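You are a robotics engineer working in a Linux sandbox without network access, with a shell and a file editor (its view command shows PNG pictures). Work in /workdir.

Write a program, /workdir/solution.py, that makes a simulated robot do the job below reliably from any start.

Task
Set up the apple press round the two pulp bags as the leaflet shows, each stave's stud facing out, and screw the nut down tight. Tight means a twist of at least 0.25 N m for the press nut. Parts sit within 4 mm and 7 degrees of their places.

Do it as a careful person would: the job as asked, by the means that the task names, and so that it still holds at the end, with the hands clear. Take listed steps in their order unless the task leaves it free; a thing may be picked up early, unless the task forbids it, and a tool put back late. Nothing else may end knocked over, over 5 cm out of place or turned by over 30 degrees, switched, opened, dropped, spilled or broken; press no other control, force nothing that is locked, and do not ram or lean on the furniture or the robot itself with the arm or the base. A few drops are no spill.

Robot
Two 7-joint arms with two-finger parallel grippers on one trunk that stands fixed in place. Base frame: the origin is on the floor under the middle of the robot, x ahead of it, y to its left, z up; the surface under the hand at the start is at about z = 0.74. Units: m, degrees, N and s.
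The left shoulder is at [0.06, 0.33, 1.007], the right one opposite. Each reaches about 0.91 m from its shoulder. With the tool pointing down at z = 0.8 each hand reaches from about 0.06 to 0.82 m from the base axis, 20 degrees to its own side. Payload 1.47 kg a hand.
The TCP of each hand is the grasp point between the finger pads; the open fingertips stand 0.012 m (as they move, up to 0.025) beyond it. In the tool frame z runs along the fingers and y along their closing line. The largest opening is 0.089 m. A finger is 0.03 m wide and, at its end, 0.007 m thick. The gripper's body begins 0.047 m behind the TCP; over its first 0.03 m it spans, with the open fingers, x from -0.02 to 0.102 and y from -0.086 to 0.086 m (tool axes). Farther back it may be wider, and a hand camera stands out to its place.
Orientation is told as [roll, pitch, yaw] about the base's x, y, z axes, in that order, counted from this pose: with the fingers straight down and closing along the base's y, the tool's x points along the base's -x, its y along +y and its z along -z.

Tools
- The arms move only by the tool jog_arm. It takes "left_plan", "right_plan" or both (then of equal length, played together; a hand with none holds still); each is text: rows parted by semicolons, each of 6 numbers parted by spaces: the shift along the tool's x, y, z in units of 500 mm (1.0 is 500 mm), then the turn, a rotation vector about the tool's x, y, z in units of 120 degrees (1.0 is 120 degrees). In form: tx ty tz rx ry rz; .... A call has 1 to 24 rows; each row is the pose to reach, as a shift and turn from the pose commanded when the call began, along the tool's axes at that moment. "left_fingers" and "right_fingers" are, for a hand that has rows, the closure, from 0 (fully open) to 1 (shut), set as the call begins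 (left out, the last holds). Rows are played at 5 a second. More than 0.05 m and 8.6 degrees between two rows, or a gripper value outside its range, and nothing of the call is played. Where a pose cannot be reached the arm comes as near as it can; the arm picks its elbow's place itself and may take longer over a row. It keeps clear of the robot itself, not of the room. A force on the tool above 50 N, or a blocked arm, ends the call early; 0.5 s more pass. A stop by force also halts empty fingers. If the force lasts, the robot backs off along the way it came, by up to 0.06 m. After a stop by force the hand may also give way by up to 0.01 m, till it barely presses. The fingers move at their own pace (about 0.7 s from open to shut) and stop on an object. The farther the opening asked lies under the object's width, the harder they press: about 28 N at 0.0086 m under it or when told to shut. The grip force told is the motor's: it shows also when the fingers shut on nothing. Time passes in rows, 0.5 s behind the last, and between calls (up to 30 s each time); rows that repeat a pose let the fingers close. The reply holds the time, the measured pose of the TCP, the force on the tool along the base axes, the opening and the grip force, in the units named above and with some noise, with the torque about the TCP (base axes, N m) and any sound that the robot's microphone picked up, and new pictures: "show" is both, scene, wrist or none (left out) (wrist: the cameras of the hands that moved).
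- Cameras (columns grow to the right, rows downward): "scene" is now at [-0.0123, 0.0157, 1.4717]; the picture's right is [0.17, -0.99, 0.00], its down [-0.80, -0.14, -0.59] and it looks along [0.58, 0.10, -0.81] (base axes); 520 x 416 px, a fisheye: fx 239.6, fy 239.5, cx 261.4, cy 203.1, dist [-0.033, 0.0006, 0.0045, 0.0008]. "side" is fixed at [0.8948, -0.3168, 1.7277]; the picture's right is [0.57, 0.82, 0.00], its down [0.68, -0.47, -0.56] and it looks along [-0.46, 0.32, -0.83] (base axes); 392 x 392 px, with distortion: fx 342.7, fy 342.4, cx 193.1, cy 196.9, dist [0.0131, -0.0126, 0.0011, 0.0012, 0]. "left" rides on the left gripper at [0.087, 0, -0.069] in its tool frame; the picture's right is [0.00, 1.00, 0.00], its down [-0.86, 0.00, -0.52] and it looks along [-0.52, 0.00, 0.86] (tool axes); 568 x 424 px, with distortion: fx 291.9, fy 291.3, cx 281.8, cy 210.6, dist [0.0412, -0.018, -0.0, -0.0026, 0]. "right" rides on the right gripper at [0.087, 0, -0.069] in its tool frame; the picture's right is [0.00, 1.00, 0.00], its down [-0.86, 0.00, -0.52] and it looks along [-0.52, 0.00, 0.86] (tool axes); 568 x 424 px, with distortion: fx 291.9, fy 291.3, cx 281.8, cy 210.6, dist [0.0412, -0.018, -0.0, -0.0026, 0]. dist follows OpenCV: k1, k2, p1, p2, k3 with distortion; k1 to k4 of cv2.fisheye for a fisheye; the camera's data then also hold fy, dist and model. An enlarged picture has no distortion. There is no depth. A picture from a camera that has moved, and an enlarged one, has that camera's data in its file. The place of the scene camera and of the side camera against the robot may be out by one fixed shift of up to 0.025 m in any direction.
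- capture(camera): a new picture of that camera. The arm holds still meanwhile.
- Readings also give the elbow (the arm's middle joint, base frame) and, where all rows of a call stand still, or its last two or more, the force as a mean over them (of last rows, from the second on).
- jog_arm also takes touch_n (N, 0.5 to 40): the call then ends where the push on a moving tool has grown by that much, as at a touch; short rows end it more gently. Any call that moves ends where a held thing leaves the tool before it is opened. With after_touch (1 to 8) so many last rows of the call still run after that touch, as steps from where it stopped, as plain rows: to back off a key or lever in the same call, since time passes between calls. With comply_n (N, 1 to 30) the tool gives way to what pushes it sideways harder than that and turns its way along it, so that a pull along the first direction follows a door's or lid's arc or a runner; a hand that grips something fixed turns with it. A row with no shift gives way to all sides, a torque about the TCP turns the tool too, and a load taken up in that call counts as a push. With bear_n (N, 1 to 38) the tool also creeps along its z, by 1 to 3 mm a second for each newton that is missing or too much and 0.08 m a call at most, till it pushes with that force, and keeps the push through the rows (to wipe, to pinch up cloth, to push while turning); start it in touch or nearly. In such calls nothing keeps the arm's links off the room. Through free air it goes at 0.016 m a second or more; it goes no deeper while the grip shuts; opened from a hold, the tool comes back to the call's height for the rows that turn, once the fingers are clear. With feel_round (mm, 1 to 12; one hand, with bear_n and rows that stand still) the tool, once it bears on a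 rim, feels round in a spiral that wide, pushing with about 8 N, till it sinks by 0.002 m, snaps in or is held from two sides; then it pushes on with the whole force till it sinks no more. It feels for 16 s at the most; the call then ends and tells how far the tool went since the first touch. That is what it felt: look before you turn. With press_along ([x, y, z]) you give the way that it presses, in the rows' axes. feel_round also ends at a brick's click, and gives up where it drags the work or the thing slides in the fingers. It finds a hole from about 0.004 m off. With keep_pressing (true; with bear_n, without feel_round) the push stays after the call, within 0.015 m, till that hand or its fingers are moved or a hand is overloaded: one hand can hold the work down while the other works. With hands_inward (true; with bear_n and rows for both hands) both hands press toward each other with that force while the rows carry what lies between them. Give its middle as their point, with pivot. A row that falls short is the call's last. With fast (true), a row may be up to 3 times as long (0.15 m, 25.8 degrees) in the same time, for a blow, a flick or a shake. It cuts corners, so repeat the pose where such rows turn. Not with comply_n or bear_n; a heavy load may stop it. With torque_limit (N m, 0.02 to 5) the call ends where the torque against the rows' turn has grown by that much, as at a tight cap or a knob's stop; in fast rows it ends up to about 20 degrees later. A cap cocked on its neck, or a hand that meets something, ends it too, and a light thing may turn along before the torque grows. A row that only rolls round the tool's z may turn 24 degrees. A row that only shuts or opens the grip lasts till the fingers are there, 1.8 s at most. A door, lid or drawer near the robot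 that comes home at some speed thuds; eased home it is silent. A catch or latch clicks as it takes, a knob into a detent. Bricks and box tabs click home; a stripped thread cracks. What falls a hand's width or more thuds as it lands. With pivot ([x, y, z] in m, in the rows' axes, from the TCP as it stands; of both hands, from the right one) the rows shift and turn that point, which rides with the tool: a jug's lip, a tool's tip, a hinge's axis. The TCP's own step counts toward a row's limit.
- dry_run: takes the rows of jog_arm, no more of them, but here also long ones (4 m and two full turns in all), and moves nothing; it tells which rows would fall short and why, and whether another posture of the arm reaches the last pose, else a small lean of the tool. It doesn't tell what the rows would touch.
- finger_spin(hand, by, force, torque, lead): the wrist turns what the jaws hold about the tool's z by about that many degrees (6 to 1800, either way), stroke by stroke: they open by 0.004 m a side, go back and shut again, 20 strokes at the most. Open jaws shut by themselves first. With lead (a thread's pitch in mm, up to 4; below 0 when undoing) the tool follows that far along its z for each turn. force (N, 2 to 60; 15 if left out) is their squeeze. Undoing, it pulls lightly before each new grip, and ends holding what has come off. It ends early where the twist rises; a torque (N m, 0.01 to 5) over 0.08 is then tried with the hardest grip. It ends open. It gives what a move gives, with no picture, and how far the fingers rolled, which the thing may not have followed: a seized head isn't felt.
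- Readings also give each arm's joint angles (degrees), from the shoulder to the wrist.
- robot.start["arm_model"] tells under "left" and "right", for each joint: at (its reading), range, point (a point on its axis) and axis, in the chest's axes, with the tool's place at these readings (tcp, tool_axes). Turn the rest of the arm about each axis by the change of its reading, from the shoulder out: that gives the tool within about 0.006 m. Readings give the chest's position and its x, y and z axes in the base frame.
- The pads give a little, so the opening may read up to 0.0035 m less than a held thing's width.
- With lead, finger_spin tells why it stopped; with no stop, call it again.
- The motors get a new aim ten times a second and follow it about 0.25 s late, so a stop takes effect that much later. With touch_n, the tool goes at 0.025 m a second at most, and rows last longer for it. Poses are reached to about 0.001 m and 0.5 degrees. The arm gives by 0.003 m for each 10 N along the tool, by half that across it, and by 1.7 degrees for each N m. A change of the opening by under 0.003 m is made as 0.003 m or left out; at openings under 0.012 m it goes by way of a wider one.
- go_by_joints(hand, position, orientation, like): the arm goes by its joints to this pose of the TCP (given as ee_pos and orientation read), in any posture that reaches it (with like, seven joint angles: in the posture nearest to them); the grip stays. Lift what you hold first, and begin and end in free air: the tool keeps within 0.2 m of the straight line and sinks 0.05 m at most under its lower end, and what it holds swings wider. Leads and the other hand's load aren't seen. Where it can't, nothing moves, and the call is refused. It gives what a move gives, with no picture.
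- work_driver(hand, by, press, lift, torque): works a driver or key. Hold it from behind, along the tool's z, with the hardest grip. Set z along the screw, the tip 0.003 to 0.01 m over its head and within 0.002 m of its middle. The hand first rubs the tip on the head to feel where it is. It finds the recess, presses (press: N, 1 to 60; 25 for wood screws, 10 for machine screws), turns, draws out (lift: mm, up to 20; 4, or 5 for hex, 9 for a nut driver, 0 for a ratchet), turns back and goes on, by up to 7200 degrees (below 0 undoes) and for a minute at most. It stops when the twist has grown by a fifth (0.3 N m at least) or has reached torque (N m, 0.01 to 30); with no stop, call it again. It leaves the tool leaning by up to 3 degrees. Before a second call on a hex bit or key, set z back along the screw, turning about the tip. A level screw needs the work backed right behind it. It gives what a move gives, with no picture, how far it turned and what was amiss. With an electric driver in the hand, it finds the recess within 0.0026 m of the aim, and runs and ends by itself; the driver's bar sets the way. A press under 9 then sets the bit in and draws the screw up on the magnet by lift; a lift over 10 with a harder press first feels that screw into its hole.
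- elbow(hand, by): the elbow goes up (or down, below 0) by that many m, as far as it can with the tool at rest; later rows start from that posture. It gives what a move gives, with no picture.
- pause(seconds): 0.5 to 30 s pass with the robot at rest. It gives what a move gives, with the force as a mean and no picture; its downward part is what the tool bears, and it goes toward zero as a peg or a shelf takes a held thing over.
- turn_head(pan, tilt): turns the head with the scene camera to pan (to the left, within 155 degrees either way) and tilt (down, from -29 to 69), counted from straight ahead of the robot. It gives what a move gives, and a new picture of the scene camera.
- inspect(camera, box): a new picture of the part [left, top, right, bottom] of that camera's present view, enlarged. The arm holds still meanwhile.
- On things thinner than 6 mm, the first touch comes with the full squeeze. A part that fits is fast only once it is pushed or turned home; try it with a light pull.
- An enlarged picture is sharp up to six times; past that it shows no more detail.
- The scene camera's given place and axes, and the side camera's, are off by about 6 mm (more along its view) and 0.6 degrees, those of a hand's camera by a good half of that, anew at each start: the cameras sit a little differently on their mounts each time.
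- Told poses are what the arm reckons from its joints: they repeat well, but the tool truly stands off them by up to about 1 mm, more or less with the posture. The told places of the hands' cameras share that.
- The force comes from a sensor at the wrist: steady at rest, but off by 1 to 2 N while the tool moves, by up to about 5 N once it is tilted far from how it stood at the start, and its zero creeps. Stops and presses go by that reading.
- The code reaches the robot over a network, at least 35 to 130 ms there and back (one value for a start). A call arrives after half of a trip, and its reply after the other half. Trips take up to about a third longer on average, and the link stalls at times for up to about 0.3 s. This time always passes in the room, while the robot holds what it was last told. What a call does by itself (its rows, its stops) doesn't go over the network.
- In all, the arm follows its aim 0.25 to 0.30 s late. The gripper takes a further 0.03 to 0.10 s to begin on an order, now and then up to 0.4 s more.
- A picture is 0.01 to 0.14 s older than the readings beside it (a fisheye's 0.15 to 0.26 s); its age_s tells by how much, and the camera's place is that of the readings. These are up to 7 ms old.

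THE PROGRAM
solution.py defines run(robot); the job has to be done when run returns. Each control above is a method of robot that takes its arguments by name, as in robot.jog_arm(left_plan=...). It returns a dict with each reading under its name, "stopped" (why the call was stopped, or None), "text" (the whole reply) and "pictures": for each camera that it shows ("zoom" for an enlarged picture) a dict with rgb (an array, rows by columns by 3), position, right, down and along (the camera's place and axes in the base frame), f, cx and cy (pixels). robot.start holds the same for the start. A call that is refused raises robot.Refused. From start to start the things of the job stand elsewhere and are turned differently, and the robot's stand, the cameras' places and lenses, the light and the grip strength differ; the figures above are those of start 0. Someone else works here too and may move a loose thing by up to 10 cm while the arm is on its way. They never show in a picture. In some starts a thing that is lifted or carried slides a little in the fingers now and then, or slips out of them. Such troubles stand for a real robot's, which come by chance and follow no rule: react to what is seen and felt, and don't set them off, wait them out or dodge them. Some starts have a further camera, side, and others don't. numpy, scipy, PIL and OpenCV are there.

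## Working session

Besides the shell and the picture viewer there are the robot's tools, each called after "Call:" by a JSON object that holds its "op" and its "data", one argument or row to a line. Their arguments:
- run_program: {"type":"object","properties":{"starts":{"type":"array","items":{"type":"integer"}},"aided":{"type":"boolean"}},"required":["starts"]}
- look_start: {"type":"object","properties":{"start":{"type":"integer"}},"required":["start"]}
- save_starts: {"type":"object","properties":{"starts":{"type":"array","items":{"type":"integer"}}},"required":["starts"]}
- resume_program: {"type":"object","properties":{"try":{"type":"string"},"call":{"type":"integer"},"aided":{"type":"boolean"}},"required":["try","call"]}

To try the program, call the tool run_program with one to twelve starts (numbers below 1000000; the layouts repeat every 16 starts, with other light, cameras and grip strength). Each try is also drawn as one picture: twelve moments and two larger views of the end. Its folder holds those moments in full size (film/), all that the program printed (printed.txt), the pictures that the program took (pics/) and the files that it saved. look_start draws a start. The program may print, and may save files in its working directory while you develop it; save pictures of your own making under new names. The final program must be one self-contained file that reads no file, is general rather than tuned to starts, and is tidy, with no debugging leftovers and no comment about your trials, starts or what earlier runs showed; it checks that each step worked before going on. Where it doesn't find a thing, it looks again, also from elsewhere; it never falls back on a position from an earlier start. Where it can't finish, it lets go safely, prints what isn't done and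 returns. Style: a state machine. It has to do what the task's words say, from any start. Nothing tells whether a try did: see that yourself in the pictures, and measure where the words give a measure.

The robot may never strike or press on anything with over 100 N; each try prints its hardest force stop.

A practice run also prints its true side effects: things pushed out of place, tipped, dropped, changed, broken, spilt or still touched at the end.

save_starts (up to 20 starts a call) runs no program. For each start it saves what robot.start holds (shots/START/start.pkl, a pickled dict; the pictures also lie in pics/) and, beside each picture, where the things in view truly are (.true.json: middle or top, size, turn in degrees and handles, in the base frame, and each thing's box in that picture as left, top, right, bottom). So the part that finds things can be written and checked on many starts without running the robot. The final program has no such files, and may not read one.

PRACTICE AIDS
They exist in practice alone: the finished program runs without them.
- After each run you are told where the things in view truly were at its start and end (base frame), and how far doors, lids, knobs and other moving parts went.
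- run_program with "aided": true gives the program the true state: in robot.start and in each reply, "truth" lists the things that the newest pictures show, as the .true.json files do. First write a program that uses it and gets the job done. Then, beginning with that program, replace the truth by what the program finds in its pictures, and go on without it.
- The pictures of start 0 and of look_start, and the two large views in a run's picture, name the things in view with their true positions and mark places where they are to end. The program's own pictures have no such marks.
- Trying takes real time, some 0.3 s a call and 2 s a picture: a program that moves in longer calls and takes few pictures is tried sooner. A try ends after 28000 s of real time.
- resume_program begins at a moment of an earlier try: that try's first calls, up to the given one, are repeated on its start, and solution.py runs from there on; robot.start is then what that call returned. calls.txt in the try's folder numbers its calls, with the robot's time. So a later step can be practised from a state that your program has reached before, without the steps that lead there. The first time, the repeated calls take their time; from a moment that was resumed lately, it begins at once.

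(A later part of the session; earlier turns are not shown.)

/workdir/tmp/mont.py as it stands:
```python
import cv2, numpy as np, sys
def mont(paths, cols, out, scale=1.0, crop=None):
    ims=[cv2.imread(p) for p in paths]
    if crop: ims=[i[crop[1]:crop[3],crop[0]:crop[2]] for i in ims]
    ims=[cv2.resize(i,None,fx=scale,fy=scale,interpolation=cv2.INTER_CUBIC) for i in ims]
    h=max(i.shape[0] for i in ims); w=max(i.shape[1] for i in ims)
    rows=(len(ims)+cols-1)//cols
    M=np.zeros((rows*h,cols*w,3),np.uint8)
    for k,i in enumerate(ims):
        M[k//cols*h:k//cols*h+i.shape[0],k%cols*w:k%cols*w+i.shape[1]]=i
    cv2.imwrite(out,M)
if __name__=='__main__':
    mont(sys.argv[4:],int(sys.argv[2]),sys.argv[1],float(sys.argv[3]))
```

View /workdir/tmp/a.png

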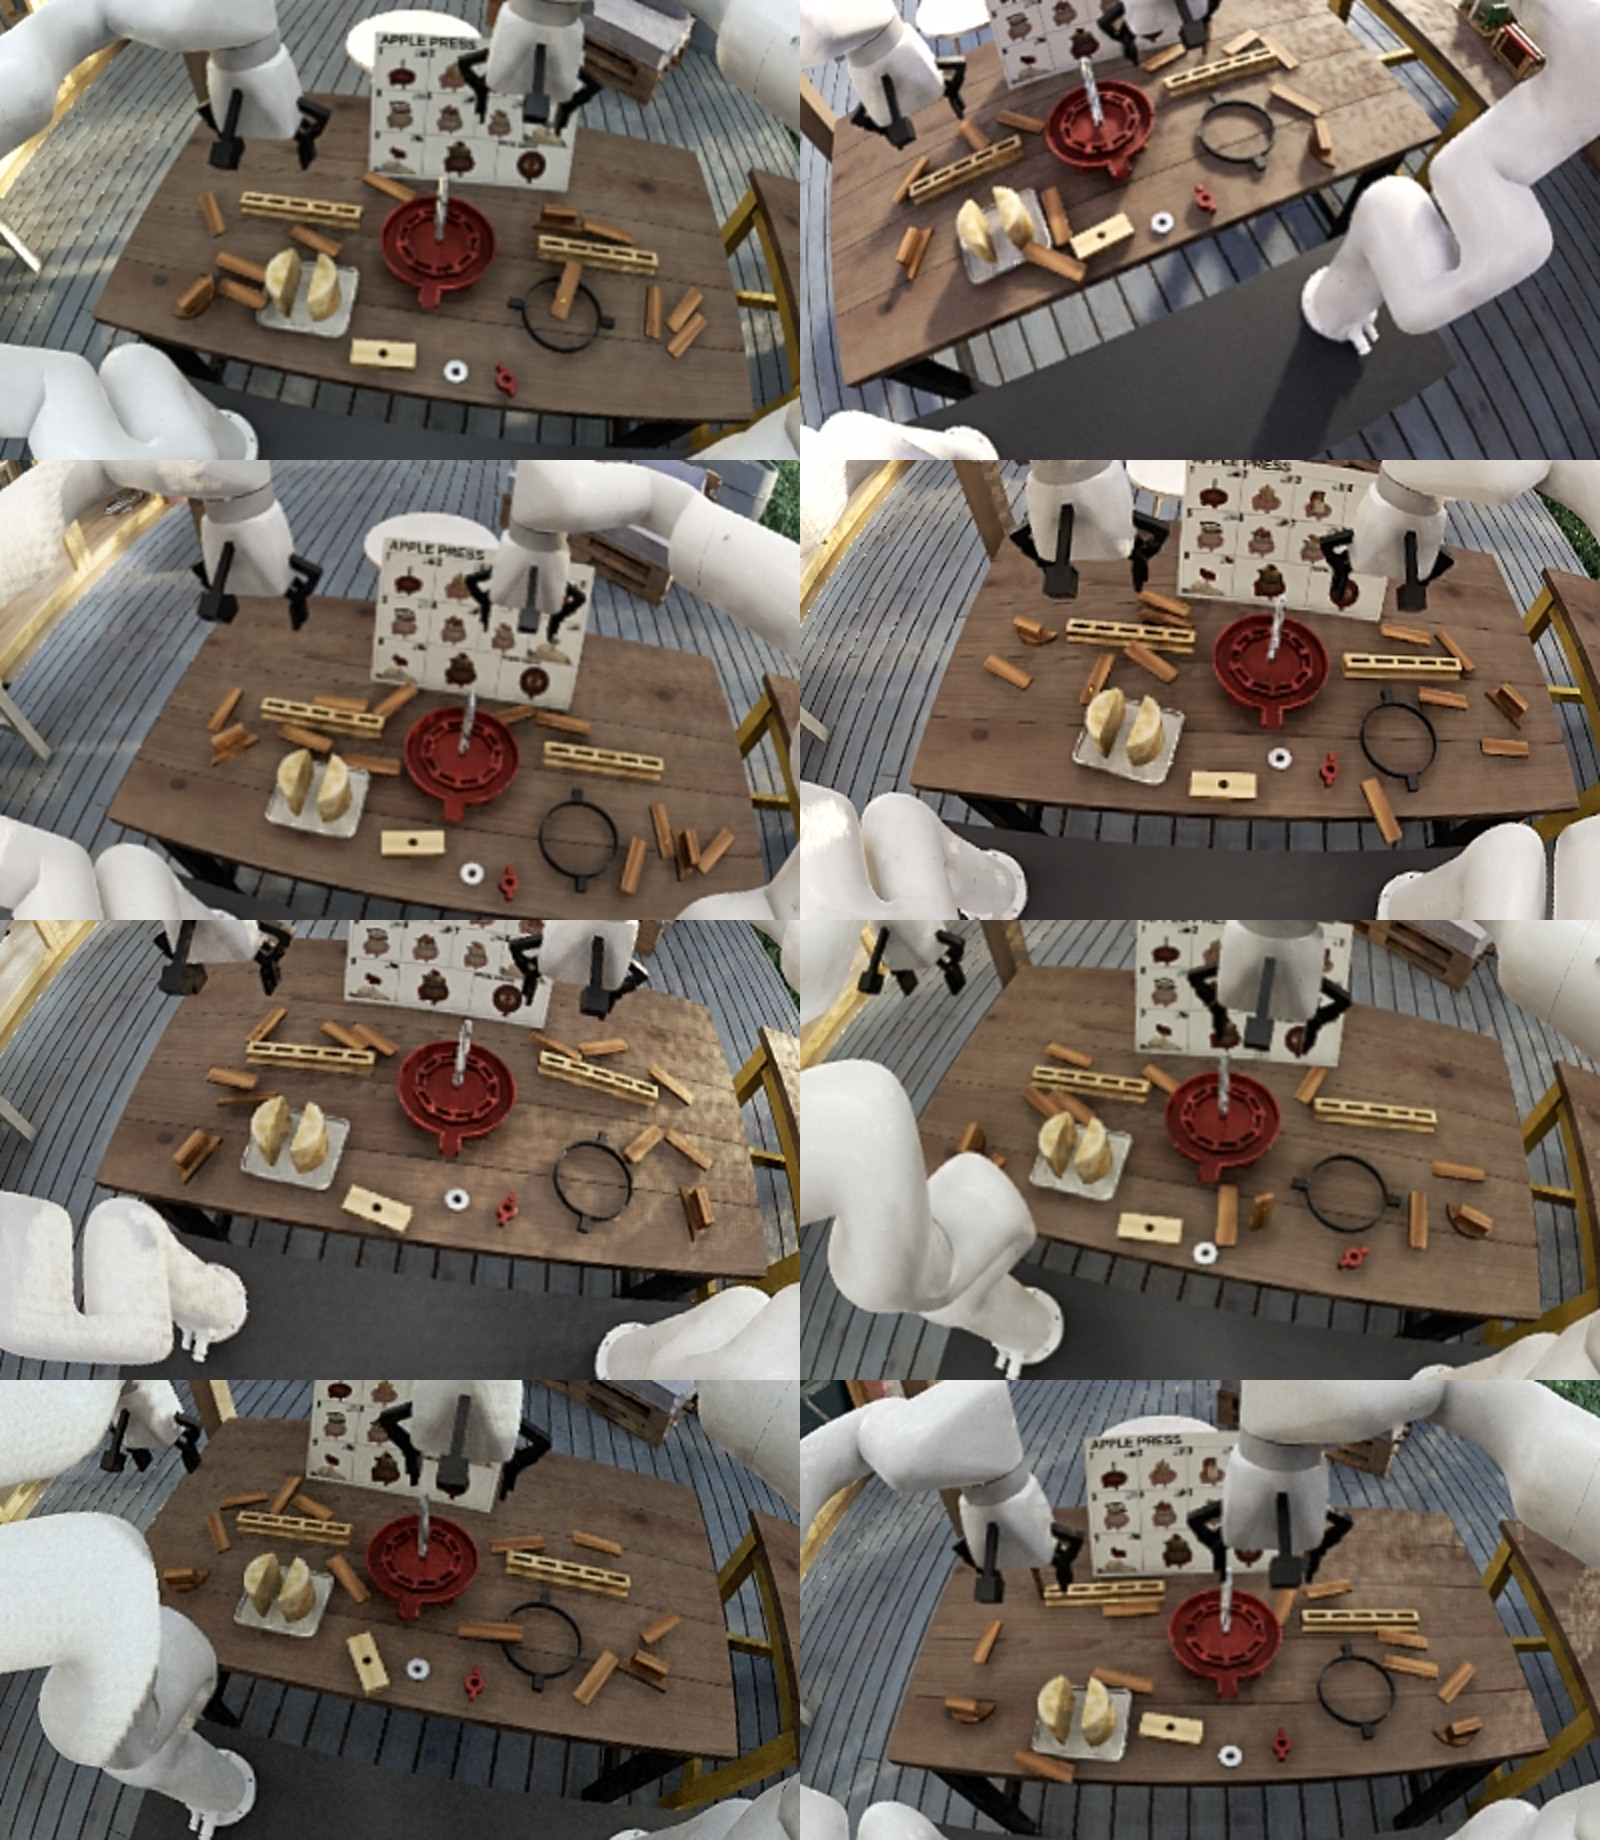

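View /workdir/tmp/b.png

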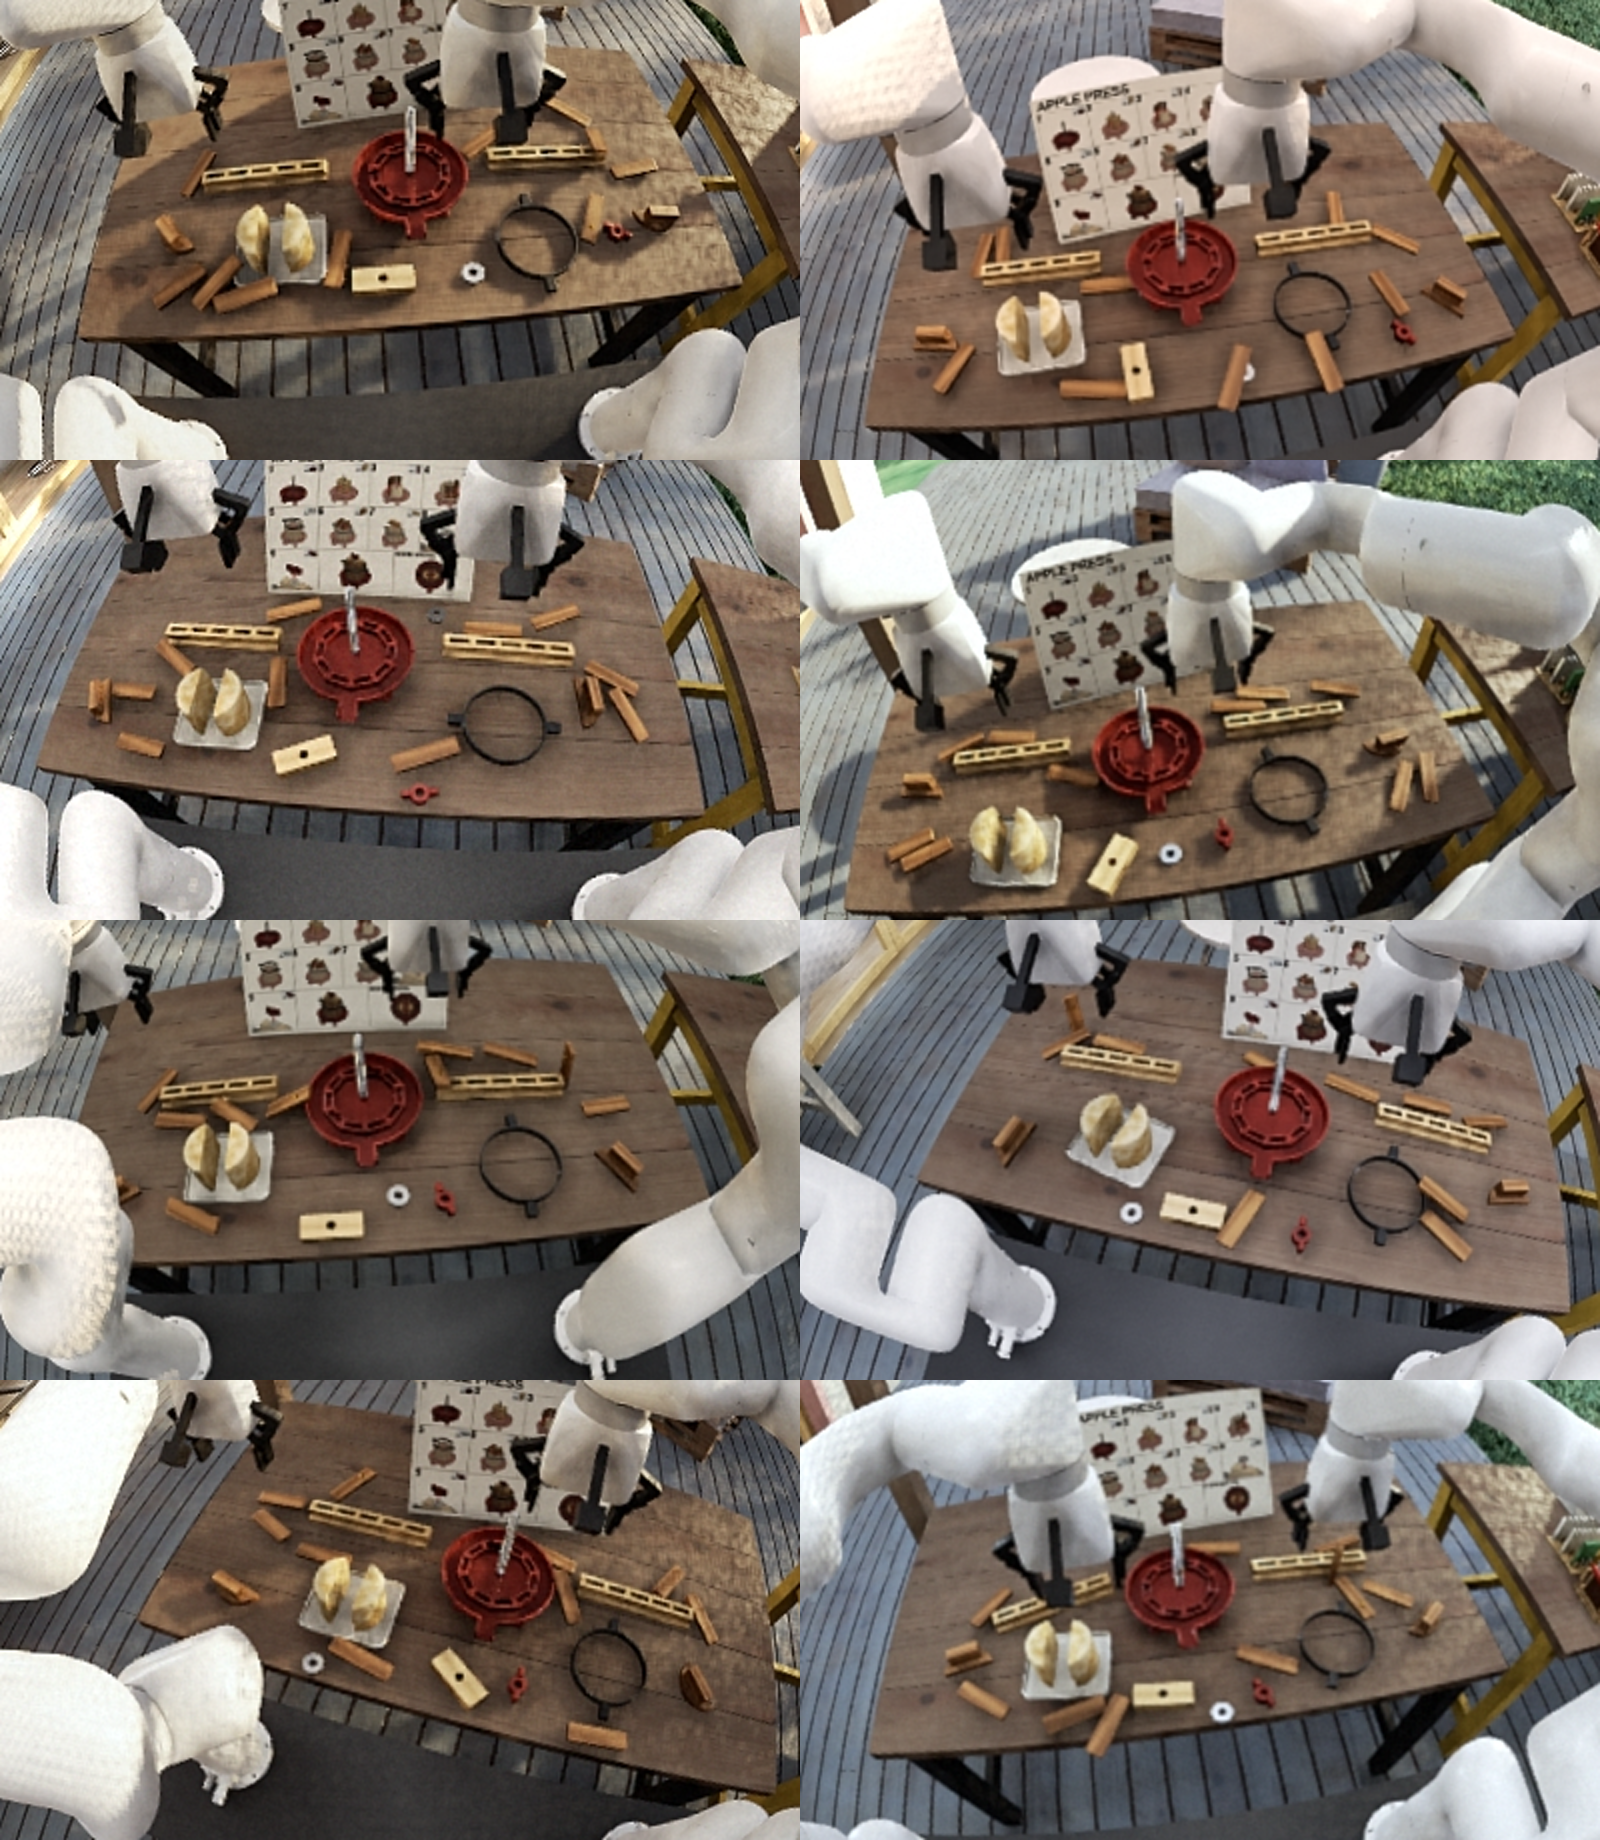

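```bash
cd /workdir; cat > solution.py <<'E'
import numpy as np
def run(robot):
    print(dir(robot))
    print(robot.start.get('truth'))
    r=robot.inspect(camera='scene', box=[240,90,360,186])
    print(r['text'])
    print({k:(v if k!='rgb' else v.shape) for k,v in r['pictures']['zoom'].items()})
    r=robot.inspect(camera='right', box=[160,220,460,424])
    print({k:(v if k!='rgb' else v.shape) for k,v in r['pictures']['zoom'].items()})
    r=robot.inspect(camera='right', box=[260,0,440,210])
    r=robot.inspect(camera='right', box=[0,0,260,220])
    r=robot.inspect(camera='left', box=[190,0,520,240])
    r=robot.inspect(camera='side', box=[200,220,380,380])
E
python3 - <<'E'
import json,glob
for s in range(16):
    th={}
    for f in glob.glob(f'/workdir/shots/{s}/pics/*.true.json'):
        for t in json.load(open(f))['things']:
            th[(t['name'],tuple(t['centre']))]=t
    print('---',s)
    for k in sorted(th):
        t=th[k]; print(' ',t['name'],t['centre'],t['yaw'],t['tilt'],t['foot_top_z'], t['size'] if s==0 or t['name'] not in('stave','pulp bag','half plate','press hoop','bridge block') else '', {a:b for a,b in t.items() if a not in('name','centre','yaw','tilt','foot_top_z','size','box')} or '')
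E
```

```text
--- 0
  bridge block [0.269, 0.107, 0.752] -85.0 0 [0.74, 0.764] [0.1, 0.04, 0.024] 
  half plate [0.303, 0.46, 0.761] -116.0 0 [0.74, 0.782] [0.045, 0.106, 0.042] 
  half plate [0.607, -0.177, 0.761] 3.0 0 [0.74, 0.782] [0.045, 0.106, 0.042] 
  press hoop [0.397, -0.186, 0.748] 85.0 0 [0.74, 0.756] [0.2, 0.148, 0.016] 
  pulp bag [0.353, 0.3, 0.784] 92.0 0 [0.744, 0.824] [0.039, 0.099, 0.08] 
  pulp bag [0.356, 0.218, 0.784] -88.0 0 [0.744, 0.824] [0.039, 0.099, 0.08] 
  stave [0.332, 0.376, 0.75] -13.0 82 [0.734, 0.767] [0.03, 0.016, 0.112] 
  stave [0.382, -0.443, 0.746] 45.0 85 [0.734, 0.759] [0.03, 0.016, 0.112] 
  stave [0.389, 0.399, 0.746] 171.0 85 [0.734, 0.759] [0.03, 0.016, 0.112] 
  stave [0.426, -0.374, 0.748] 80.0 90 [0.74, 0.756] [0.03, 0.016, 0.112] 
  stave [0.437, -0.445, 0.746] 49.0 85 [0.734, 0.759] [0.03, 0.016, 0.112] 
  stave [0.442, -0.191, 0.759] 76.0 102 [0.739, 0.779] [0.03, 0.016, 0.112] 
  stave [0.471, 0.278, 0.746] -21.0 85 [0.734, 0.759] [0.03, 0.016, 0.112] 
  stave [0.501, 0.514, 0.746] 130.0 85 [0.734, 0.759] [0.03, 0.016, 0.112] 
  stave [0.597, -0.288, 0.746] 174.0 85 [0.734, 0.759] [0.03, 0.016, 0.112] 
  stave [0.629, 0.168, 0.746] 159.0 85 [0.734, 0.759] [0.03, 0.016, 0.112] 
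--- 1
  bridge block [0.325, -0.027, 0.752] 95.0 0 [0.74, 0.764]  
  half plate [0.343, -0.463, 0.761] 67.0 0 [0.74, 0.782]  
  half plate [0.463, 0.322, 0.761] 53.0 0 [0.74, 0.782]  
  press hoop [0.435, -0.335, 0.748] 0.0 0 [0.74, 0.756]  
  pulp bag [0.412, 0.179, 0.784] 91.0 0 [0.744, 0.824]  
  pulp bag [0.413, 0.097, 0.784] -89.0 0 [0.744, 0.824]  
  stave [0.321, 0.063, 0.752] -47.0 97 [0.735, 0.768]  
  stave [0.402, 0.034, 0.746] 88.0 85 [0.734, 0.759]  
  stave [0.457, -0.481, 0.746] 123.0 85 [0.734, 0.759]  
  stave [0.599, -0.524, 0.746] 99.0 85 [0.734, 0.759]  
  stave [0.631, 0.307, 0.748] 39.0 88 [0.734, 0.761]  
  stave [0.651, 0.045, 0.746] 136.0 85 [0.734, 0.759]  
  stave [0.657, -0.462, 0.746] -155.0 85 [0.734, 0.759]  
  stave [0.671, 0.148, 0.746] -69.0 85 [0.734, 0.759]  
  stave [0.674, -0.382, 0.796] 135.0 0 [0.74, 0.852]  
  stave [0.68, -0.289, 0.746] -162.0 85 [0.734, 0.759]  
--- 2
  bridge block [0.311, 0.056, 0.752] -78.0 0 [0.74, 0.764]  
  half plate [0.359, -0.445, 0.761] -83.0 0 [0.74, 0.782]  
  half plate [0.441, 0.439, 0.761] 47.0 0 [0.74, 0.782]  
  press hoop [0.369, -0.228, 0.748] 3.0 0 [0.74, 0.756]  
  pulp bag [0.37, 0.194, 0.784] -90.0 0 [0.744, 0.824]  
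  pulp bag [0.37, 0.276, 0.784] 90.0 0 [0.744, 0.824]  
  stave [0.327, -0.331, 0.746] -107.0 85 [0.734, 0.759]  
  stave [0.369, -0.517, 0.746] 44.0 85 [0.734, 0.759]  
  stave [0.404, -0.399, 0.748] 99.0 90 [0.74, 0.756]  
  stave [0.453, 0.162, 0.746] -1.0 85 [0.734, 0.759]  
  stave [0.484, 0.297, 0.746] -13.0 85 [0.734, 0.759]  
  stave [0.52, 0.49, 0.746] 83.0 85 [0.734, 0.759]  
  stave [0.581, 0.254, 0.746] -1.0 85 [0.734, 0.759]  
  stave [0.609, 0.145, 0.751] -119.0 86 [0.736, 0.765]  
  stave [0.619, -0.088, 0.746] -146.0 85 [0.734, 0.759]  
  stave [0.62, -0.196, 0.746] -8.0 85 [0.734, 0.759]  
--- 3
  bridge block [0.261, -0.025, 0.752] -90.0 0 [0.74, 0.764]  
  half plate [0.445, -0.603, 0.761] -49.0 0 [0.74, 0.782]  
  half plate [0.558, 0.367, 0.761] 157.0 0 [0.74, 0.782]  
  press hoop [0.361, -0.334, 0.748] 8.0 0 [0.74, 0.756]  
  pulp bag [0.332, 0.094, 0.784] -103.0 0 [0.744, 0.824]  
  pulp bag [0.35, 0.174, 0.784] 77.0 0 [0.744, 0.824]  
  stave [0.23, -0.284, 0.742] -70.0 90 [0.734, 0.75]  
  stave [0.346, -0.566, 0.746] -4.0 85 [0.734, 0.759]  
  stave [0.448, -0.442, 0.746] 176.0 85 [0.734, 0.759]  
  stave [0.458, 0.208, 0.748] 78.0 90 [0.74, 0.756]  
  stave [0.465, 0.393, 0.746] 156.0 85 [0.734, 0.759]  
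  stave [0.496, 0.115, 0.748] 144.0 86 [0.734, 0.761]  
  stave [0.568, -0.501, 0.746] -63.0 85 [0.734, 0.759]  
  stave [0.597, 0.097, 0.748] 160.0 90 [0.735, 0.762]  
  stave [0.599, -0.39, 0.746] 176.0 85 [0.734, 0.759]  
  stave [0.643, 0.106, 0.747] -29.0 86 [0.734, 0.759]  
--- 4
  bridge block [0.255, 0.098, 0.752] 76.0 0 [0.74, 0.764]  
  half plate [0.305, 0.436, 0.761] 65.0 0 [0.74, 0.782]  
  half plate [0.33, -0.469, 0.761] -78.0 0 [0.74, 0.782]  
  press hoop [0.365, -0.257, 0.748] -13.0 0 [0.74, 0.756]  
  pulp bag [0.345, 0.216, 0.784] -95.0 0 [0.744, 0.824]  
  pulp bag [0.352, 0.297, 0.784] 85.0 0 [0.744, 0.824]  
  stave [0.428, 0.372, 0.749] 12.0 90 [0.735, 0.763]  
  stave [0.456, -0.365, 0.746] -134.0 85 [0.734, 0.759]  
  stave [0.46, -0.467, 0.746] -35.0 85 [0.734, 0.759]  
  stave [0.473, 0.421, 0.746] -9.0 85 [0.734, 0.759]  
  stave [0.599, 0.227, 0.747] -33.0 86 [0.734, 0.761]  
  stave [0.601, 0.168, 0.746] -33.0 85 [0.734, 0.759]  
  stave [0.614, 0.393, 0.753] 74.0 85 [0.74, 0.767]  
  stave [0.615, -0.453, 0.746] 150.0 85 [0.734, 0.759]  
  stave [0.65, -0.19, 0.748] 157.0 89 [0.734, 0.762]  
  stave [0.676, -0.3, 0.746] 20.0 85 [0.734, 0.759]  
--- 5
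  bridge block [0.265, 0.174, 0.752] 96.0 0 [0.74, 0.764]  
  half plate [0.351, 0.566, 0.761] -85.0 0 [0.74, 0.782]  
  half plate [0.382, -0.378, 0.761] 162.0 0 [0.74, 0.782]  
  press hoop [0.402, -0.138, 0.748] -89.0 0 [0.74, 0.756]  
  pulp bag [0.37, 0.294, 0.784] -90.0 0 [0.744, 0.824]  
  pulp bag [0.37, 0.376, 0.784] 90.0 0 [0.744, 0.824]  
  stave [0.292, 0.514, 0.746] -111.0 85 [0.734, 0.759]  
  stave [0.308, 0.004, 0.796] -59.0 0 [0.74, 0.852]  
  stave [0.319, 0.059, 0.746] -82.0 85 [0.734, 0.759]  
  stave [0.374, -0.272, 0.746] -91.0 85 [0.734, 0.759]  
  stave [0.475, 0.46, 0.746] 153.0 85 [0.734, 0.759]  
  stave [0.48, 0.396, 0.747] 154.0 87 [0.734, 0.76]  
  stave [0.491, -0.363, 0.746] 1.0 85 [0.734, 0.759]  
  stave [0.569, 0.228, 0.746] 154.0 85 [0.734, 0.759]  
  stave [0.608, 0.453, 0.746] 168.0 85 [0.734, 0.759]  
  stave [0.632, -0.052, 0.746] -107.0 85 [0.734, 0.759]  
--- 6
  bridge block [0.325, 0.15, 0.752] -147.0 0 [0.74, 0.764]  
  half plate [0.412, -0.337, 0.761] -17.0 0 [0.74, 0.782]  
  half plate [0.418, 0.563, 0.761] -166.0 0 [0.74, 0.782]  
  press hoop [0.435, -0.135, 0.748] 0.0 0 [0.74, 0.756]  
  pulp bag [0.42, 0.294, 0.784] -90.0 0 [0.744, 0.824]  
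  pulp bag [0.42, 0.376, 0.784] 90.0 0 [0.744, 0.824]  
  stave [0.379, -0.239, 0.746] 59.0 85 [0.734, 0.759]  
  stave [0.424, -0.042, 0.754] -179.0 102 [0.734, 0.774]  
  stave [0.487, 0.23, 0.746] 138.0 85 [0.734, 0.759]  
  stave [0.508, -0.375, 0.746] -137.0 85 [0.734, 0.759]  
  stave [0.554, 0.546, 0.746] 131.0 85 [0.734, 0.759]  
  stave [0.64, -0.074, 0.746] 18.0 85 [0.734, 0.759]  
  stave [0.652, 0.361, 0.746] -27.0 85 [0.734, 0.759]  
  stave [0.654, 0.528, 0.746] -153.0 85 [0.734, 0.759]  
  stave [0.682, 0.435, 0.746] 82.0 85 [0.734, 0.759]  
  stave [0.687, -0.242, 0.746] 179.0 85 [0.734, 0.759]  
--- 7
  bridge block [0.357, 0.045, 0.752] -100.0 0 [0.74, 0.764]  
  half plate [0.324, -0.478, 0.761] -172.0 0 [0.74, 0.782]  
  half plate [0.382, 0.429, 0.761] 172.0 0 [0.74, 0.782]  
  press hoop [0.431, -0.289, 0.748] 2.0 0 [0.74, 0.756]  
  pulp bag [0.37, 0.159, 0.784] -93.0 0 [0.744, 0.824]  
  pulp bag [0.374, 0.24, 0.784] 87.0 0 [0.744, 0.824]  
  stave [0.287, 0.255, 0.749] -15.0 90 [0.735, 0.763]  
  stave [0.436, -0.506, 0.746] 38.0 85 [0.734, 0.759]  
  stave [0.455, 0.134, 0.746] 169.0 85 [0.734, 0.759]  
  stave [0.475, -0.412, 0.746] -18.0 85 [0.734, 0.759]  
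  stave [0.54, -0.411, 0.746] 170.0 85 [0.734, 0.759]  
  stave [0.544, 0.426, 0.746] -95.0 85 [0.734, 0.759]  
  stave [0.623, 0.132, 0.746] -171.0 85 [0.734, 0.759]  
  stave [0.629, -0.173, 0.746] -113.0 85 [0.734, 0.759]  
  stave [0.675, -0.276, 0.746] -162.0 85 [0.734, 0.759]  
  stave [0.676, 0.328, 0.796] 15.0 0 [0.74, 0.852]  
--- 8
  bridge block [0.345, 0.01, 0.752] -90.0 0 [0.74, 0.764]  
  half plate [0.426, -0.529, 0.761] 175.0 0 [0.74, 0.782]  
  half plate [0.465, 0.405, 0.761] 131.0 0 [0.74, 0.782]  
  press hoop [0.401, -0.264, 0.748] 3.0 0 [0.74, 0.756]  
  pulp bag [0.42, 0.144, 0.784] -90.0 0 [0.744, 0.824]  
  pulp bag [0.42, 0.226, 0.784] 90.0 0 [0.744, 0.824]  
  stave [0.336, 0.243, 0.751] 17.0 85 [0.734, 0.767]  
  stave [0.361, 0.295, 0.751] 45.0 83 [0.734, 0.767]  
  stave [0.361, 0.373, 0.746] 33.0 85 [0.734, 0.759]  
  stave [0.394, 0.082, 0.746] -100.0 85 [0.734, 0.759]  
  stave [0.443, -0.386, 0.748] 63.0 90 [0.74, 0.756]  
  stave [0.555, -0.523, 0.746] 8.0 85 [0.734, 0.759]  
  stave [0.617, -0.447, 0.764] -104.0 67 [0.733, 0.795]  
  stave [0.618, 0.376, 0.746] 67.0 85 [0.734, 0.759]  
  stave [0.641, -0.207, 0.746] 36.0 85 [0.734, 0.759]  
  stave [0.724, -0.416, 0.746] 142.0 85 [0.734, 0.759]  
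--- 9
  bridge block [0.34, 0.053, 0.752] -176.0 0 [0.74, 0.764]  
  half plate [0.392, -0.563, 0.761] -49.0 0 [0.74, 0.782]  
  half plate [0.448, 0.443, 0.761] -4.0 0 [0.74, 0.782]  
  press hoop [0.429, -0.277, 0.748] 9.0 0 [0.74, 0.756]  
  pulp bag [0.43, 0.265, 0.784] 94.0 0 [0.744, 0.824]  
  pulp bag [0.436, 0.184, 0.784] -86.0 0 [0.744, 0.824]  
  stave [0.308, -0.261, 0.752] -83.0 97 [0.736, 0.767]  
  stave [0.308, -0.106, 0.752] 65.0 78 [0.732, 0.772]  
  stave [0.319, 0.129, 0.746] 176.0 85 [0.734, 0.759]  
  stave [0.382, 0.394, 0.746] -118.0 85 [0.734, 0.759]  
  stave [0.425, -0.438, 0.746] -80.0 85 [0.734, 0.759]  
  stave [0.531, 0.09, 0.746] -5.0 85 [0.734, 0.759]  
  stave [0.553, -0.511, 0.746] 144.0 85 [0.734, 0.759]  
  stave [0.648, 0.366, 0.746] 81.0 85 [0.734, 0.759]  
  stave [0.657, -0.402, 0.749] 76.0 93 [0.738, 0.761]  
  stave [0.668, 0.32, 0.747] -82.0 85 [0.734, 0.76]  
--- 10
  bridge block [0.297, 0.165, 0.752] -66.0 0 [0.74, 0.764]  
  half plate [0.373, 0.615, 0.761] 113.0 0 [0.74, 0.782]  
  half plate [0.437, -0.329, 0.761] -86.0 0 [0.74, 0.782]  
  press hoop [0.382, -0.164, 0.748] 88.0 0 [0.74, 0.756]  
  pulp bag [0.37, 0.294, 0.784] -90.0 0 [0.744, 0.824]  
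  pulp bag [0.37, 0.376, 0.784] 90.0 0 [0.744, 0.824]  
  stave [0.291, 0.483, 0.746] -8.0 85 [0.734, 0.759]  
  stave [0.317, -0.03, 0.746] 21.0 85 [0.734, 0.759]  
  stave [0.402, 0.541, 0.746] -4.0 85 [0.734, 0.759]  
  stave [0.415, -0.405, 0.746] 118.0 85 [0.734, 0.759]  
  stave [0.439, 0.239, 0.746] -81.0 85 [0.734, 0.759]  
  stave [0.485, 0.469, 0.747] 145.0 86 [0.734, 0.761]  
  stave [0.492, -0.385, 0.746] -30.0 85 [0.734, 0.759]  
  stave [0.585, -0.152, 0.746] -2.0 85 [0.734, 0.759]  
  stave [0.609, 0.241, 0.746] 16.0 85 [0.734, 0.759]  
  stave [0.636, -0.287, 0.746] 26.0 85 [0.734, 0.759]  
--- 11
  bridge block [0.33, 0.086, 0.752] -33.0 0 [0.74, 0.764]  
  half plate [0.48, -0.476, 0.761] -174.0 0 [0.74, 0.782]  
  half plate [0.54, 0.482, 0.761] -5.0 0 [0.74, 0.782]  
  press hoop [0.427, -0.242, 0.748] 12.0 0 [0.74, 0.756]  
  pulp bag [0.375, 0.221, 0.784] -96.0 0 [0.744, 0.824]  
  pulp bag [0.383, 0.302, 0.784] 84.0 0 [0.744, 0.824]  
  stave [0.381, 0.448, 0.746] -153.0 85 [0.734, 0.759]  
  stave [0.384, -0.46, 0.746] 56.0 85 [0.734, 0.759]  
  stave [0.389, -0.527, 0.746] 71.0 85 [0.734, 0.759]  
  stave [0.403, 0.489, 0.746] 21.0 85 [0.734, 0.759]  
  stave [0.525, 0.149, 0.746] -24.0 85 [0.734, 0.759]  
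  stave [0.631, 0.402, 0.748] 23.0 88 [0.734, 0.761]  
  stave [0.639, -0.193, 0.747] -13.0 87 [0.734, 0.76]  
  stave [0.641, 0.285, 0.746] -14.0 85 [0.734, 0.759]  
  stave [0.655, -0.42, 0.746] -25.0 85 [0.734, 0.759]  
  stave [0.669, -0.254, 0.746] 170.0 85 [0.734, 0.759]  
--- 12
  bridge block [0.262, 0.063, 0.752] -90.0 0 [0.74, 0.764]  
  half plate [0.335, -0.458, 0.761] -56.0 0 [0.74, 0.782]  
  half plate [0.35, 0.485, 0.761] 26.0 0 [0.74, 0.782]  
  press hoop [0.353, -0.263, 0.748] 0.0 0 [0.74, 0.756]  
  pulp bag [0.388, 0.208, 0.784] -91.0 0 [0.744, 0.824]  
  pulp bag [0.39, 0.289, 0.784] 89.0 0 [0.744, 0.824]  
  stave [0.3, 0.309, 0.749] -25.0 90 [0.735, 0.764]  
  stave [0.465, -0.466, 0.746] -170.0 85 [0.734, 0.759]  
  stave [0.494, 0.247, 0.754] 142.0 92 [0.744, 0.764]  
  stave [0.498, 0.139, 0.777] 171.0 55 [0.739, 0.816]  
  stave [0.5, 0.364, 0.746] 173.0 85 [0.734, 0.759]  
  stave [0.529, -0.381, 0.796] 179.0 7 [0.739, 0.852]  
  stave [0.558, -0.139, 0.768] 93.0 68 [0.739, 0.797]  
  stave [0.585, 0.435, 0.746] 54.0 85 [0.734, 0.759]  
  stave [0.602, -0.296, 0.746] 161.0 85 [0.734, 0.759]  
  stave [0.618, -0.164, 0.748] 165.0 88 [0.734, 0.761]  
--- 13
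  bridge block [0.28, 0.094, 0.752] 90.0 0 [0.74, 0.764]  
  half plate [0.346, 0.463, 0.761] 77.0 0 [0.74, 0.782]  
  half plate [0.446, -0.491, 0.761] 11.0 0 [0.74, 0.782]  
  press hoop [0.39, -0.229, 0.748] -6.0 0 [0.74, 0.756]  
  pulp bag [0.376, 0.214, 0.784] -103.0 0 [0.744, 0.824]  
  pulp bag [0.395, 0.294, 0.784] 77.0 0 [0.744, 0.824]  
  stave [0.29, 0.016, 0.746] -110.0 85 [0.734, 0.759]  
  stave [0.329, -0.345, 0.746] -38.0 85 [0.734, 0.759]  
  stave [0.396, -0.338, 0.752] -24.0 98 [0.734, 0.77]  
  stave [0.6, 0.454, 0.746] 44.0 85 [0.734, 0.759]  
  stave [0.604, -0.453, 0.748] 15.0 89 [0.734, 0.762]  
  stave [0.609, -0.15, 0.746] -17.0 85 [0.734, 0.759]  
  stave [0.614, -0.314, 0.746] -176.0 85 [0.734, 0.759]  
  stave [0.615, 0.336, 0.746] 177.0 85 [0.734, 0.759]  
  stave [0.621, 0.022, 0.746] -28.0 85 [0.734, 0.759]  
  stave [0.641, 0.439, 0.796] -45.0 0 [0.74, 0.852]  
--- 14
  bridge block [0.286, 0.021, 0.752] 53.0 0 [0.74, 0.764]  
  half plate [0.334, 0.468, 0.761] 163.0 0 [0.74, 0.782]  
  half plate [0.386, -0.415, 0.761] 126.0 0 [0.74, 0.782]  
  press hoop [0.385, -0.235, 0.748] 0.0 0 [0.74, 0.756]  
  pulp bag [0.37, 0.194, 0.784] -90.0 0 [0.744, 0.824]  
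  pulp bag [0.37, 0.276, 0.784] 90.0 0 [0.744, 0.824]  
  stave [0.251, -0.229, 0.746] -175.0 85 [0.734, 0.759]  
  stave [0.276, 0.187, 0.746] 168.0 85 [0.734, 0.759]  
  stave [0.457, 0.327, 0.746] -5.0 85 [0.734, 0.759]  
  stave [0.501, 0.462, 0.746] -29.0 85 [0.734, 0.759]  
  stave [0.505, -0.135, 0.746] 115.0 85 [0.734, 0.759]  
  stave [0.55, -0.438, 0.746] 123.0 85 [0.734, 0.759]  
  stave [0.57, 0.471, 0.746] -2.0 85 [0.734, 0.759]  
  stave [0.586, -0.09, 0.746] 170.0 85 [0.734, 0.759]  
  stave [0.617, -0.359, 0.746] -124.0 85 [0.734, 0.759]  
  stave [0.659, 0.341, 0.748] -118.0 90 [0.74, 0.756]  
--- 15
  bridge block [0.378, 0.005, 0.752] -95.0 0 [0.74, 0.764]  
  half plate [0.456, -0.541, 0.761] -144.0 0 [0.74, 0.782]  
  half plate [0.508, 0.381, 0.761] 12.0 0 [0.74, 0.782]  
  press hoop [0.442, -0.328, 0.748] -24.0 0 [0.74, 0.756]  
  pulp bag [0.465, 0.132, 0.784] -95.0 0 [0.744, 0.824]  
  pulp bag [0.472, 0.213, 0.784] 85.0 0 [0.744, 0.824]  
  stave [0.34, 0.103, 0.745] 58.0 83 [0.729, 0.761]  
  stave [0.367, 0.16, 0.749] -162.0 90 [0.735, 0.763]  
  stave [0.413, 0.337, 0.746] 148.0 85 [0.734, 0.759]  
  stave [0.425, -0.187, 0.746] 155.0 85 [0.734, 0.759]  
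  stave [0.54, -0.478, 0.746] -39.0 85 [0.734, 0.759]  
  stave [0.544, -0.4, 0.748] 106.0 90 [0.74, 0.756]  
  stave [0.595, -0.368, 0.796] -20.0 0 [0.74, 0.852]  
  stave [0.631, 0.342, 0.746] -125.0 85 [0.734, 0.759]  
  stave [0.689, -0.413, 0.748] 16.0 89 [0.734, 0.762]  
  stave [0.715, -0.139, 0.746] -12.0 85 [0.734, 0.759]  
```

Call:
{"op": "run_program", "data": {
  "starts": [0],
  "aided": true
}}

```text
start 0: the program ran to its end; ended at 1 s after 6 calls; force stops 0; side effects: none; picture: runs/002_start0/film.png
truly, at the start (base frame, m): pulp bag middle [0.353, 0.3, 0.784], turned 92.0 degrees; half plate middle [0.303, 0.46, 0.761], turned -116.0 degrees; pulp bag middle [0.356, 0.218, 0.784], turned -88.0 degrees; half plate middle [0.607, -0.177, 0.761], turned 3.0 degrees; stave middle [0.501, 0.514, 0.746], turned 130.0 degrees; stave middle [0.471, 0.278, 0.746], turned -21.0 degrees; stave middle [0.389, 0.399, 0.746], turned 171.0 degrees; stave middle [0.332, 0.376, 0.75], turned -13.0 degrees; stave middle [0.629, 0.168, 0.746], turned 159.0 degrees; stave middle [0.597, -0.288, 0.746], turned 174.0 degrees; stave middle [0.437, -0.445, 0.746], turned 49.0 degrees; stave middle [0.382, -0.443, 0.746], turned 45.0 degrees; stave middle [0.442, -0.191, 0.759], turned 76.0 degrees; stave middle [0.426, -0.374, 0.748], turned 80.0 degrees; press hoop middle [0.397, -0.186, 0.748], turned 85.0 degrees; bridge block middle [0.269, 0.107, 0.752], turned -85.0 degrees
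truly, at the end (base frame, m): pulp bag middle [0.353, 0.3, 0.784], turned 92.0 degrees; half plate middle [0.303, 0.46, 0.761], turned -116.0 degrees; pulp bag middle [0.356, 0.218, 0.784], turned -88.0 degrees; half plate middle [0.607, -0.177, 0.761], turned 3.0 degrees; stave middle [0.501, 0.514, 0.746], turned 130.0 degrees; stave middle [0.471, 0.278, 0.746], turned -21.0 degrees; stave middle [0.389, 0.399, 0.746], turned 171.0 degrees; stave middle [0.332, 0.376, 0.75], turned -13.0 degrees; stave middle [0.629, 0.168, 0.746], turned 159.0 degrees; stave middle [0.597, -0.288, 0.746], turned 174.0 degrees; stave middle [0.437, -0.445, 0.746], turned 49.0 degrees; stave middle [0.382, -0.443, 0.746], turned 45.0 degrees; stave middle [0.442, -0.191, 0.759], turned 76.0 degrees; stave middle [0.426, -0.374, 0.748], turned 80.0 degrees; press hoop middle [0.397, -0.186, 0.748], turned 85.0 degrees; bridge block middle [0.269, 0.107, 0.752], turned -85.0 degrees
ame': 'pulp bag', 'centre': [0.356, 0.218, 0.784], 'size': [0.039, 0.099, 0.08], 'yaw': -88.0, 'tilt': 0, 'foot_top_z': [0.744, 0.824]}, {'name': 'half plate', 'centre': [0.607, -0.177, 0.761], 'size': [0.045, 0.106, 0.042], 'yaw': 3.0, 'tilt': 0, 'foot_top_z': [0.74, 0.782]}, {'name': 'stave', 'centre': [0.501, 0.514, 0.746], 'size': [0.03, 0.016, 0.112], 'yaw': 130.0, 'tilt': 85, 'foot_top_z': [0.734, 0.759]}, {'name': 'stave', 'centre': [0.471, 0.278, 0.746], 'size': [0.03, 0.016, 0.112], 'yaw': -21.0, 'tilt': 85, 'foot_top_z': [0.734, 0.759]}, {'name': 'stave', 'centre': [0.389, 0.399, 0.746], 'size': [0.03, 0.016, 0.112], 'yaw': 171.0, 'tilt': 85, 'foot_top_z': [0.734, 0.759]}, {'name': 'stave', 'centre': [0.332, 0.376, 0.75], 'size': [0.03, 0.016, 0.112], 'yaw': -13.0, 'tilt': 82, 'foot_top_z': [0.734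, 0.767]}, {'name': 'stave', 'centre': [0.629, 0.168, 0.746], 'size': [0.03, 0.016, 0.112], 'yaw': 159.0, 'tilt': 85, 'foot_top_z': [0.734, 0.759]}, {'name': 'stave', 'centre': [0.597, -0.288, 0.746], 'size': [0.03, 0.016, 0.112], 'yaw': 174.0, 'tilt': 85, 'foot_top_z': [0.734, 0.759]}, {'name': 'stave', 'centre': [0.437, -0.445, 0.746], 'size': [0.03, 0.016, 0.112], 'yaw': 49.0, 'tilt': 85, 'foot_top_z': [0.734, 0.759]}, {'name': 'stave', 'centre': [0.382, -0.443, 0.746], 'size': [0.03, 0.016, 0.112], 'yaw': 45.0, 'tilt': 85, 'foot_top_z': [0.734, 0.759]}, {'name': 'stave', 'centre': [0.442, -0.191, 0.759], 'size': [0.03, 0.016, 0.112], 'yaw': 76.0, 'tilt': 102, 'foot_top_z': [0.739, 0.779]}, {'name': 'stave', 'centre': [0.426, -0.374, 0.748], 'size': [0.03, 0.016, 0.112], 'yaw': 80.0, 'tilt': 90, 'foot_top_z': [0.74, 0.756]}, {'name': 'press hoop', 'centre': [0.397, -0.186, 0.748], 'size': [0.2, 0.148, 0.016], 'yaw': 85.0, 'tilt': 0, 'foot_top_z': [0.74, 0.756]}, {'name': 'bridge block', 'centre': [0.269, 0.107, 0.752], 'size': [0.1, 0.04, 0.024], 'yaw': -85.0, 'tilt': 0, 'foot_top_z': [0.74, 0.764]}]
3.73 times; it has an f, cx and cy of its own
{'position': array([-0.0123,  0.0157,  1.4717]), 'right': array([ 0.1722, -0.9851,  0.    ]), 'down': array([-0.7981, -0.1395, -0.5862]), 'along': array([ 0.5774,  0.1009, -0.8102]), 'f': 894.4, 'cx': 87.2, 'cy': 540.1, 'age_s': 0.253, 'rgb': (520, 520, 3)}
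{'position': array([ 0.375 , -0.0365,  1.1713]), 'right': array([ 0.0042,  1.    , -0.    ]), 'down': array([ 0.8546, -0.0036,  0.5192]), 'along': array([ 0.5192, -0.0022, -0.8546]), 'f': 557.5, 'cx': 230.3, 'cy': 18.3, 'age_s': 0.02, 'rgb': (421, 568, 3)}
```

```bash
cd /workdir; ls -R runs/002_start0; cat runs/002_start0/calls.txt; head -c 1500 runs/002_start0/printed.txt; python3 tmp/mont.py tmp/a.png 3 1.0 runs/002_start0/pics/*zoom*.png
```

```text
runs/002_start0:
calls.txt
film
film.png
pics
printed.txt
solution.py

runs/002_start0/film:
00_0s.png
01_0s.png
02_0s.png
03_0s.png
04_0s.png
05_0s.png
06_1s.png
07_1s.png
08_1s.png
09_1s.png
10_1s.png
11_1s.png

runs/002_start0/pics:
000_left.json
000_left.png
000_right.json
000_right.png
000_scene.json
000_scene.png
000_side.json
000_side.png
001_zoom.json
001_zoom.png
002_zoom.json
002_zoom.png
003_zoom.json
003_zoom.png
004_zoom.json
004_zoom.png
005_zoom.json
005_zoom.png
006_zoom.json
006_zoom.png
1 0.1 s inspect
2 0.2 s inspect
3 0.4 s inspect
4 0.6 s inspect
5 0.8 s inspect
6 0.9 s inspect
['Refused', '__class__', '__delattr__', '__dict__', '__dir__', '__doc__', '__eq__', '__firstlineno__', '__format__', '__ge__', '__getattr__', '__getattribute__', '__getstate__', '__gt__', '__hash__', '__init__', '__init_subclass__', '__le__', '__lt__', '__module__', '__ne__', '__new__', '__reduce__', '__reduce_ex__', '__repr__', '__setattr__', '__sizeof__', '__static_attributes__', '__str__', '__subclasshook__', '__weakref__', '_answer', '_n', 'start']
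[{'name': 'pulp bag', 'centre': [0.353, 0.3, 0.784], 'size': [0.039, 0.099, 0.08], 'yaw': 92.0, 'tilt': 0, 'foot_top_z': [0.744, 0.824]}, {'name': 'half plate', 'centre': [0.303, 0.46, 0.761], 'size': [0.045, 0.106, 0.042], 'yaw': -116.0, 'tilt': 0, 'foot_top_z': [0.74, 0.782]}, {'name': 'pulp bag', 'centre': [0.356, 0.218, 0.784], 'size': [0.039, 0.099, 0.08], 'yaw': -88.0, 'tilt': 0, 'foot_top_z': [0.744, 0.824]}, {'name': 'half plate', 'centre': [0.607, -0.177, 0.761], 'size': [0.045, 0.106, 0.042], 'yaw': 3.0, 'tilt': 0, 'foot_top_z': [0.74, 0.782]}, {'name': 'stave', 'centre': [0.501, 0.514, 0.746], 'size': [0.03, 0.016, 0.112], 'yaw': 130.0, 'tilt': 85, 'foot_top_z': [0.734, 0.759]}, {'name': 'stave', 'centre': [0.471, 0.278, 0.746], 'size': [0.03, 0.016, 0.112], 'yaw': -21.0, 'tilt': 85, 'foot_top_z': [0.734, 0.759]}, {'name': 'stave', 'centre': [0.389, 0.399, 0.746], 'size': [0.03, 0.016, 0.112], 'yaw': 171.0, 'tilt': 85, 'foot_top_z': [0.734, 0.759]}, {'name': 'stave', 'centre': [0.332, 0.376, 0.75], 'size': [0.03, 0.0
```

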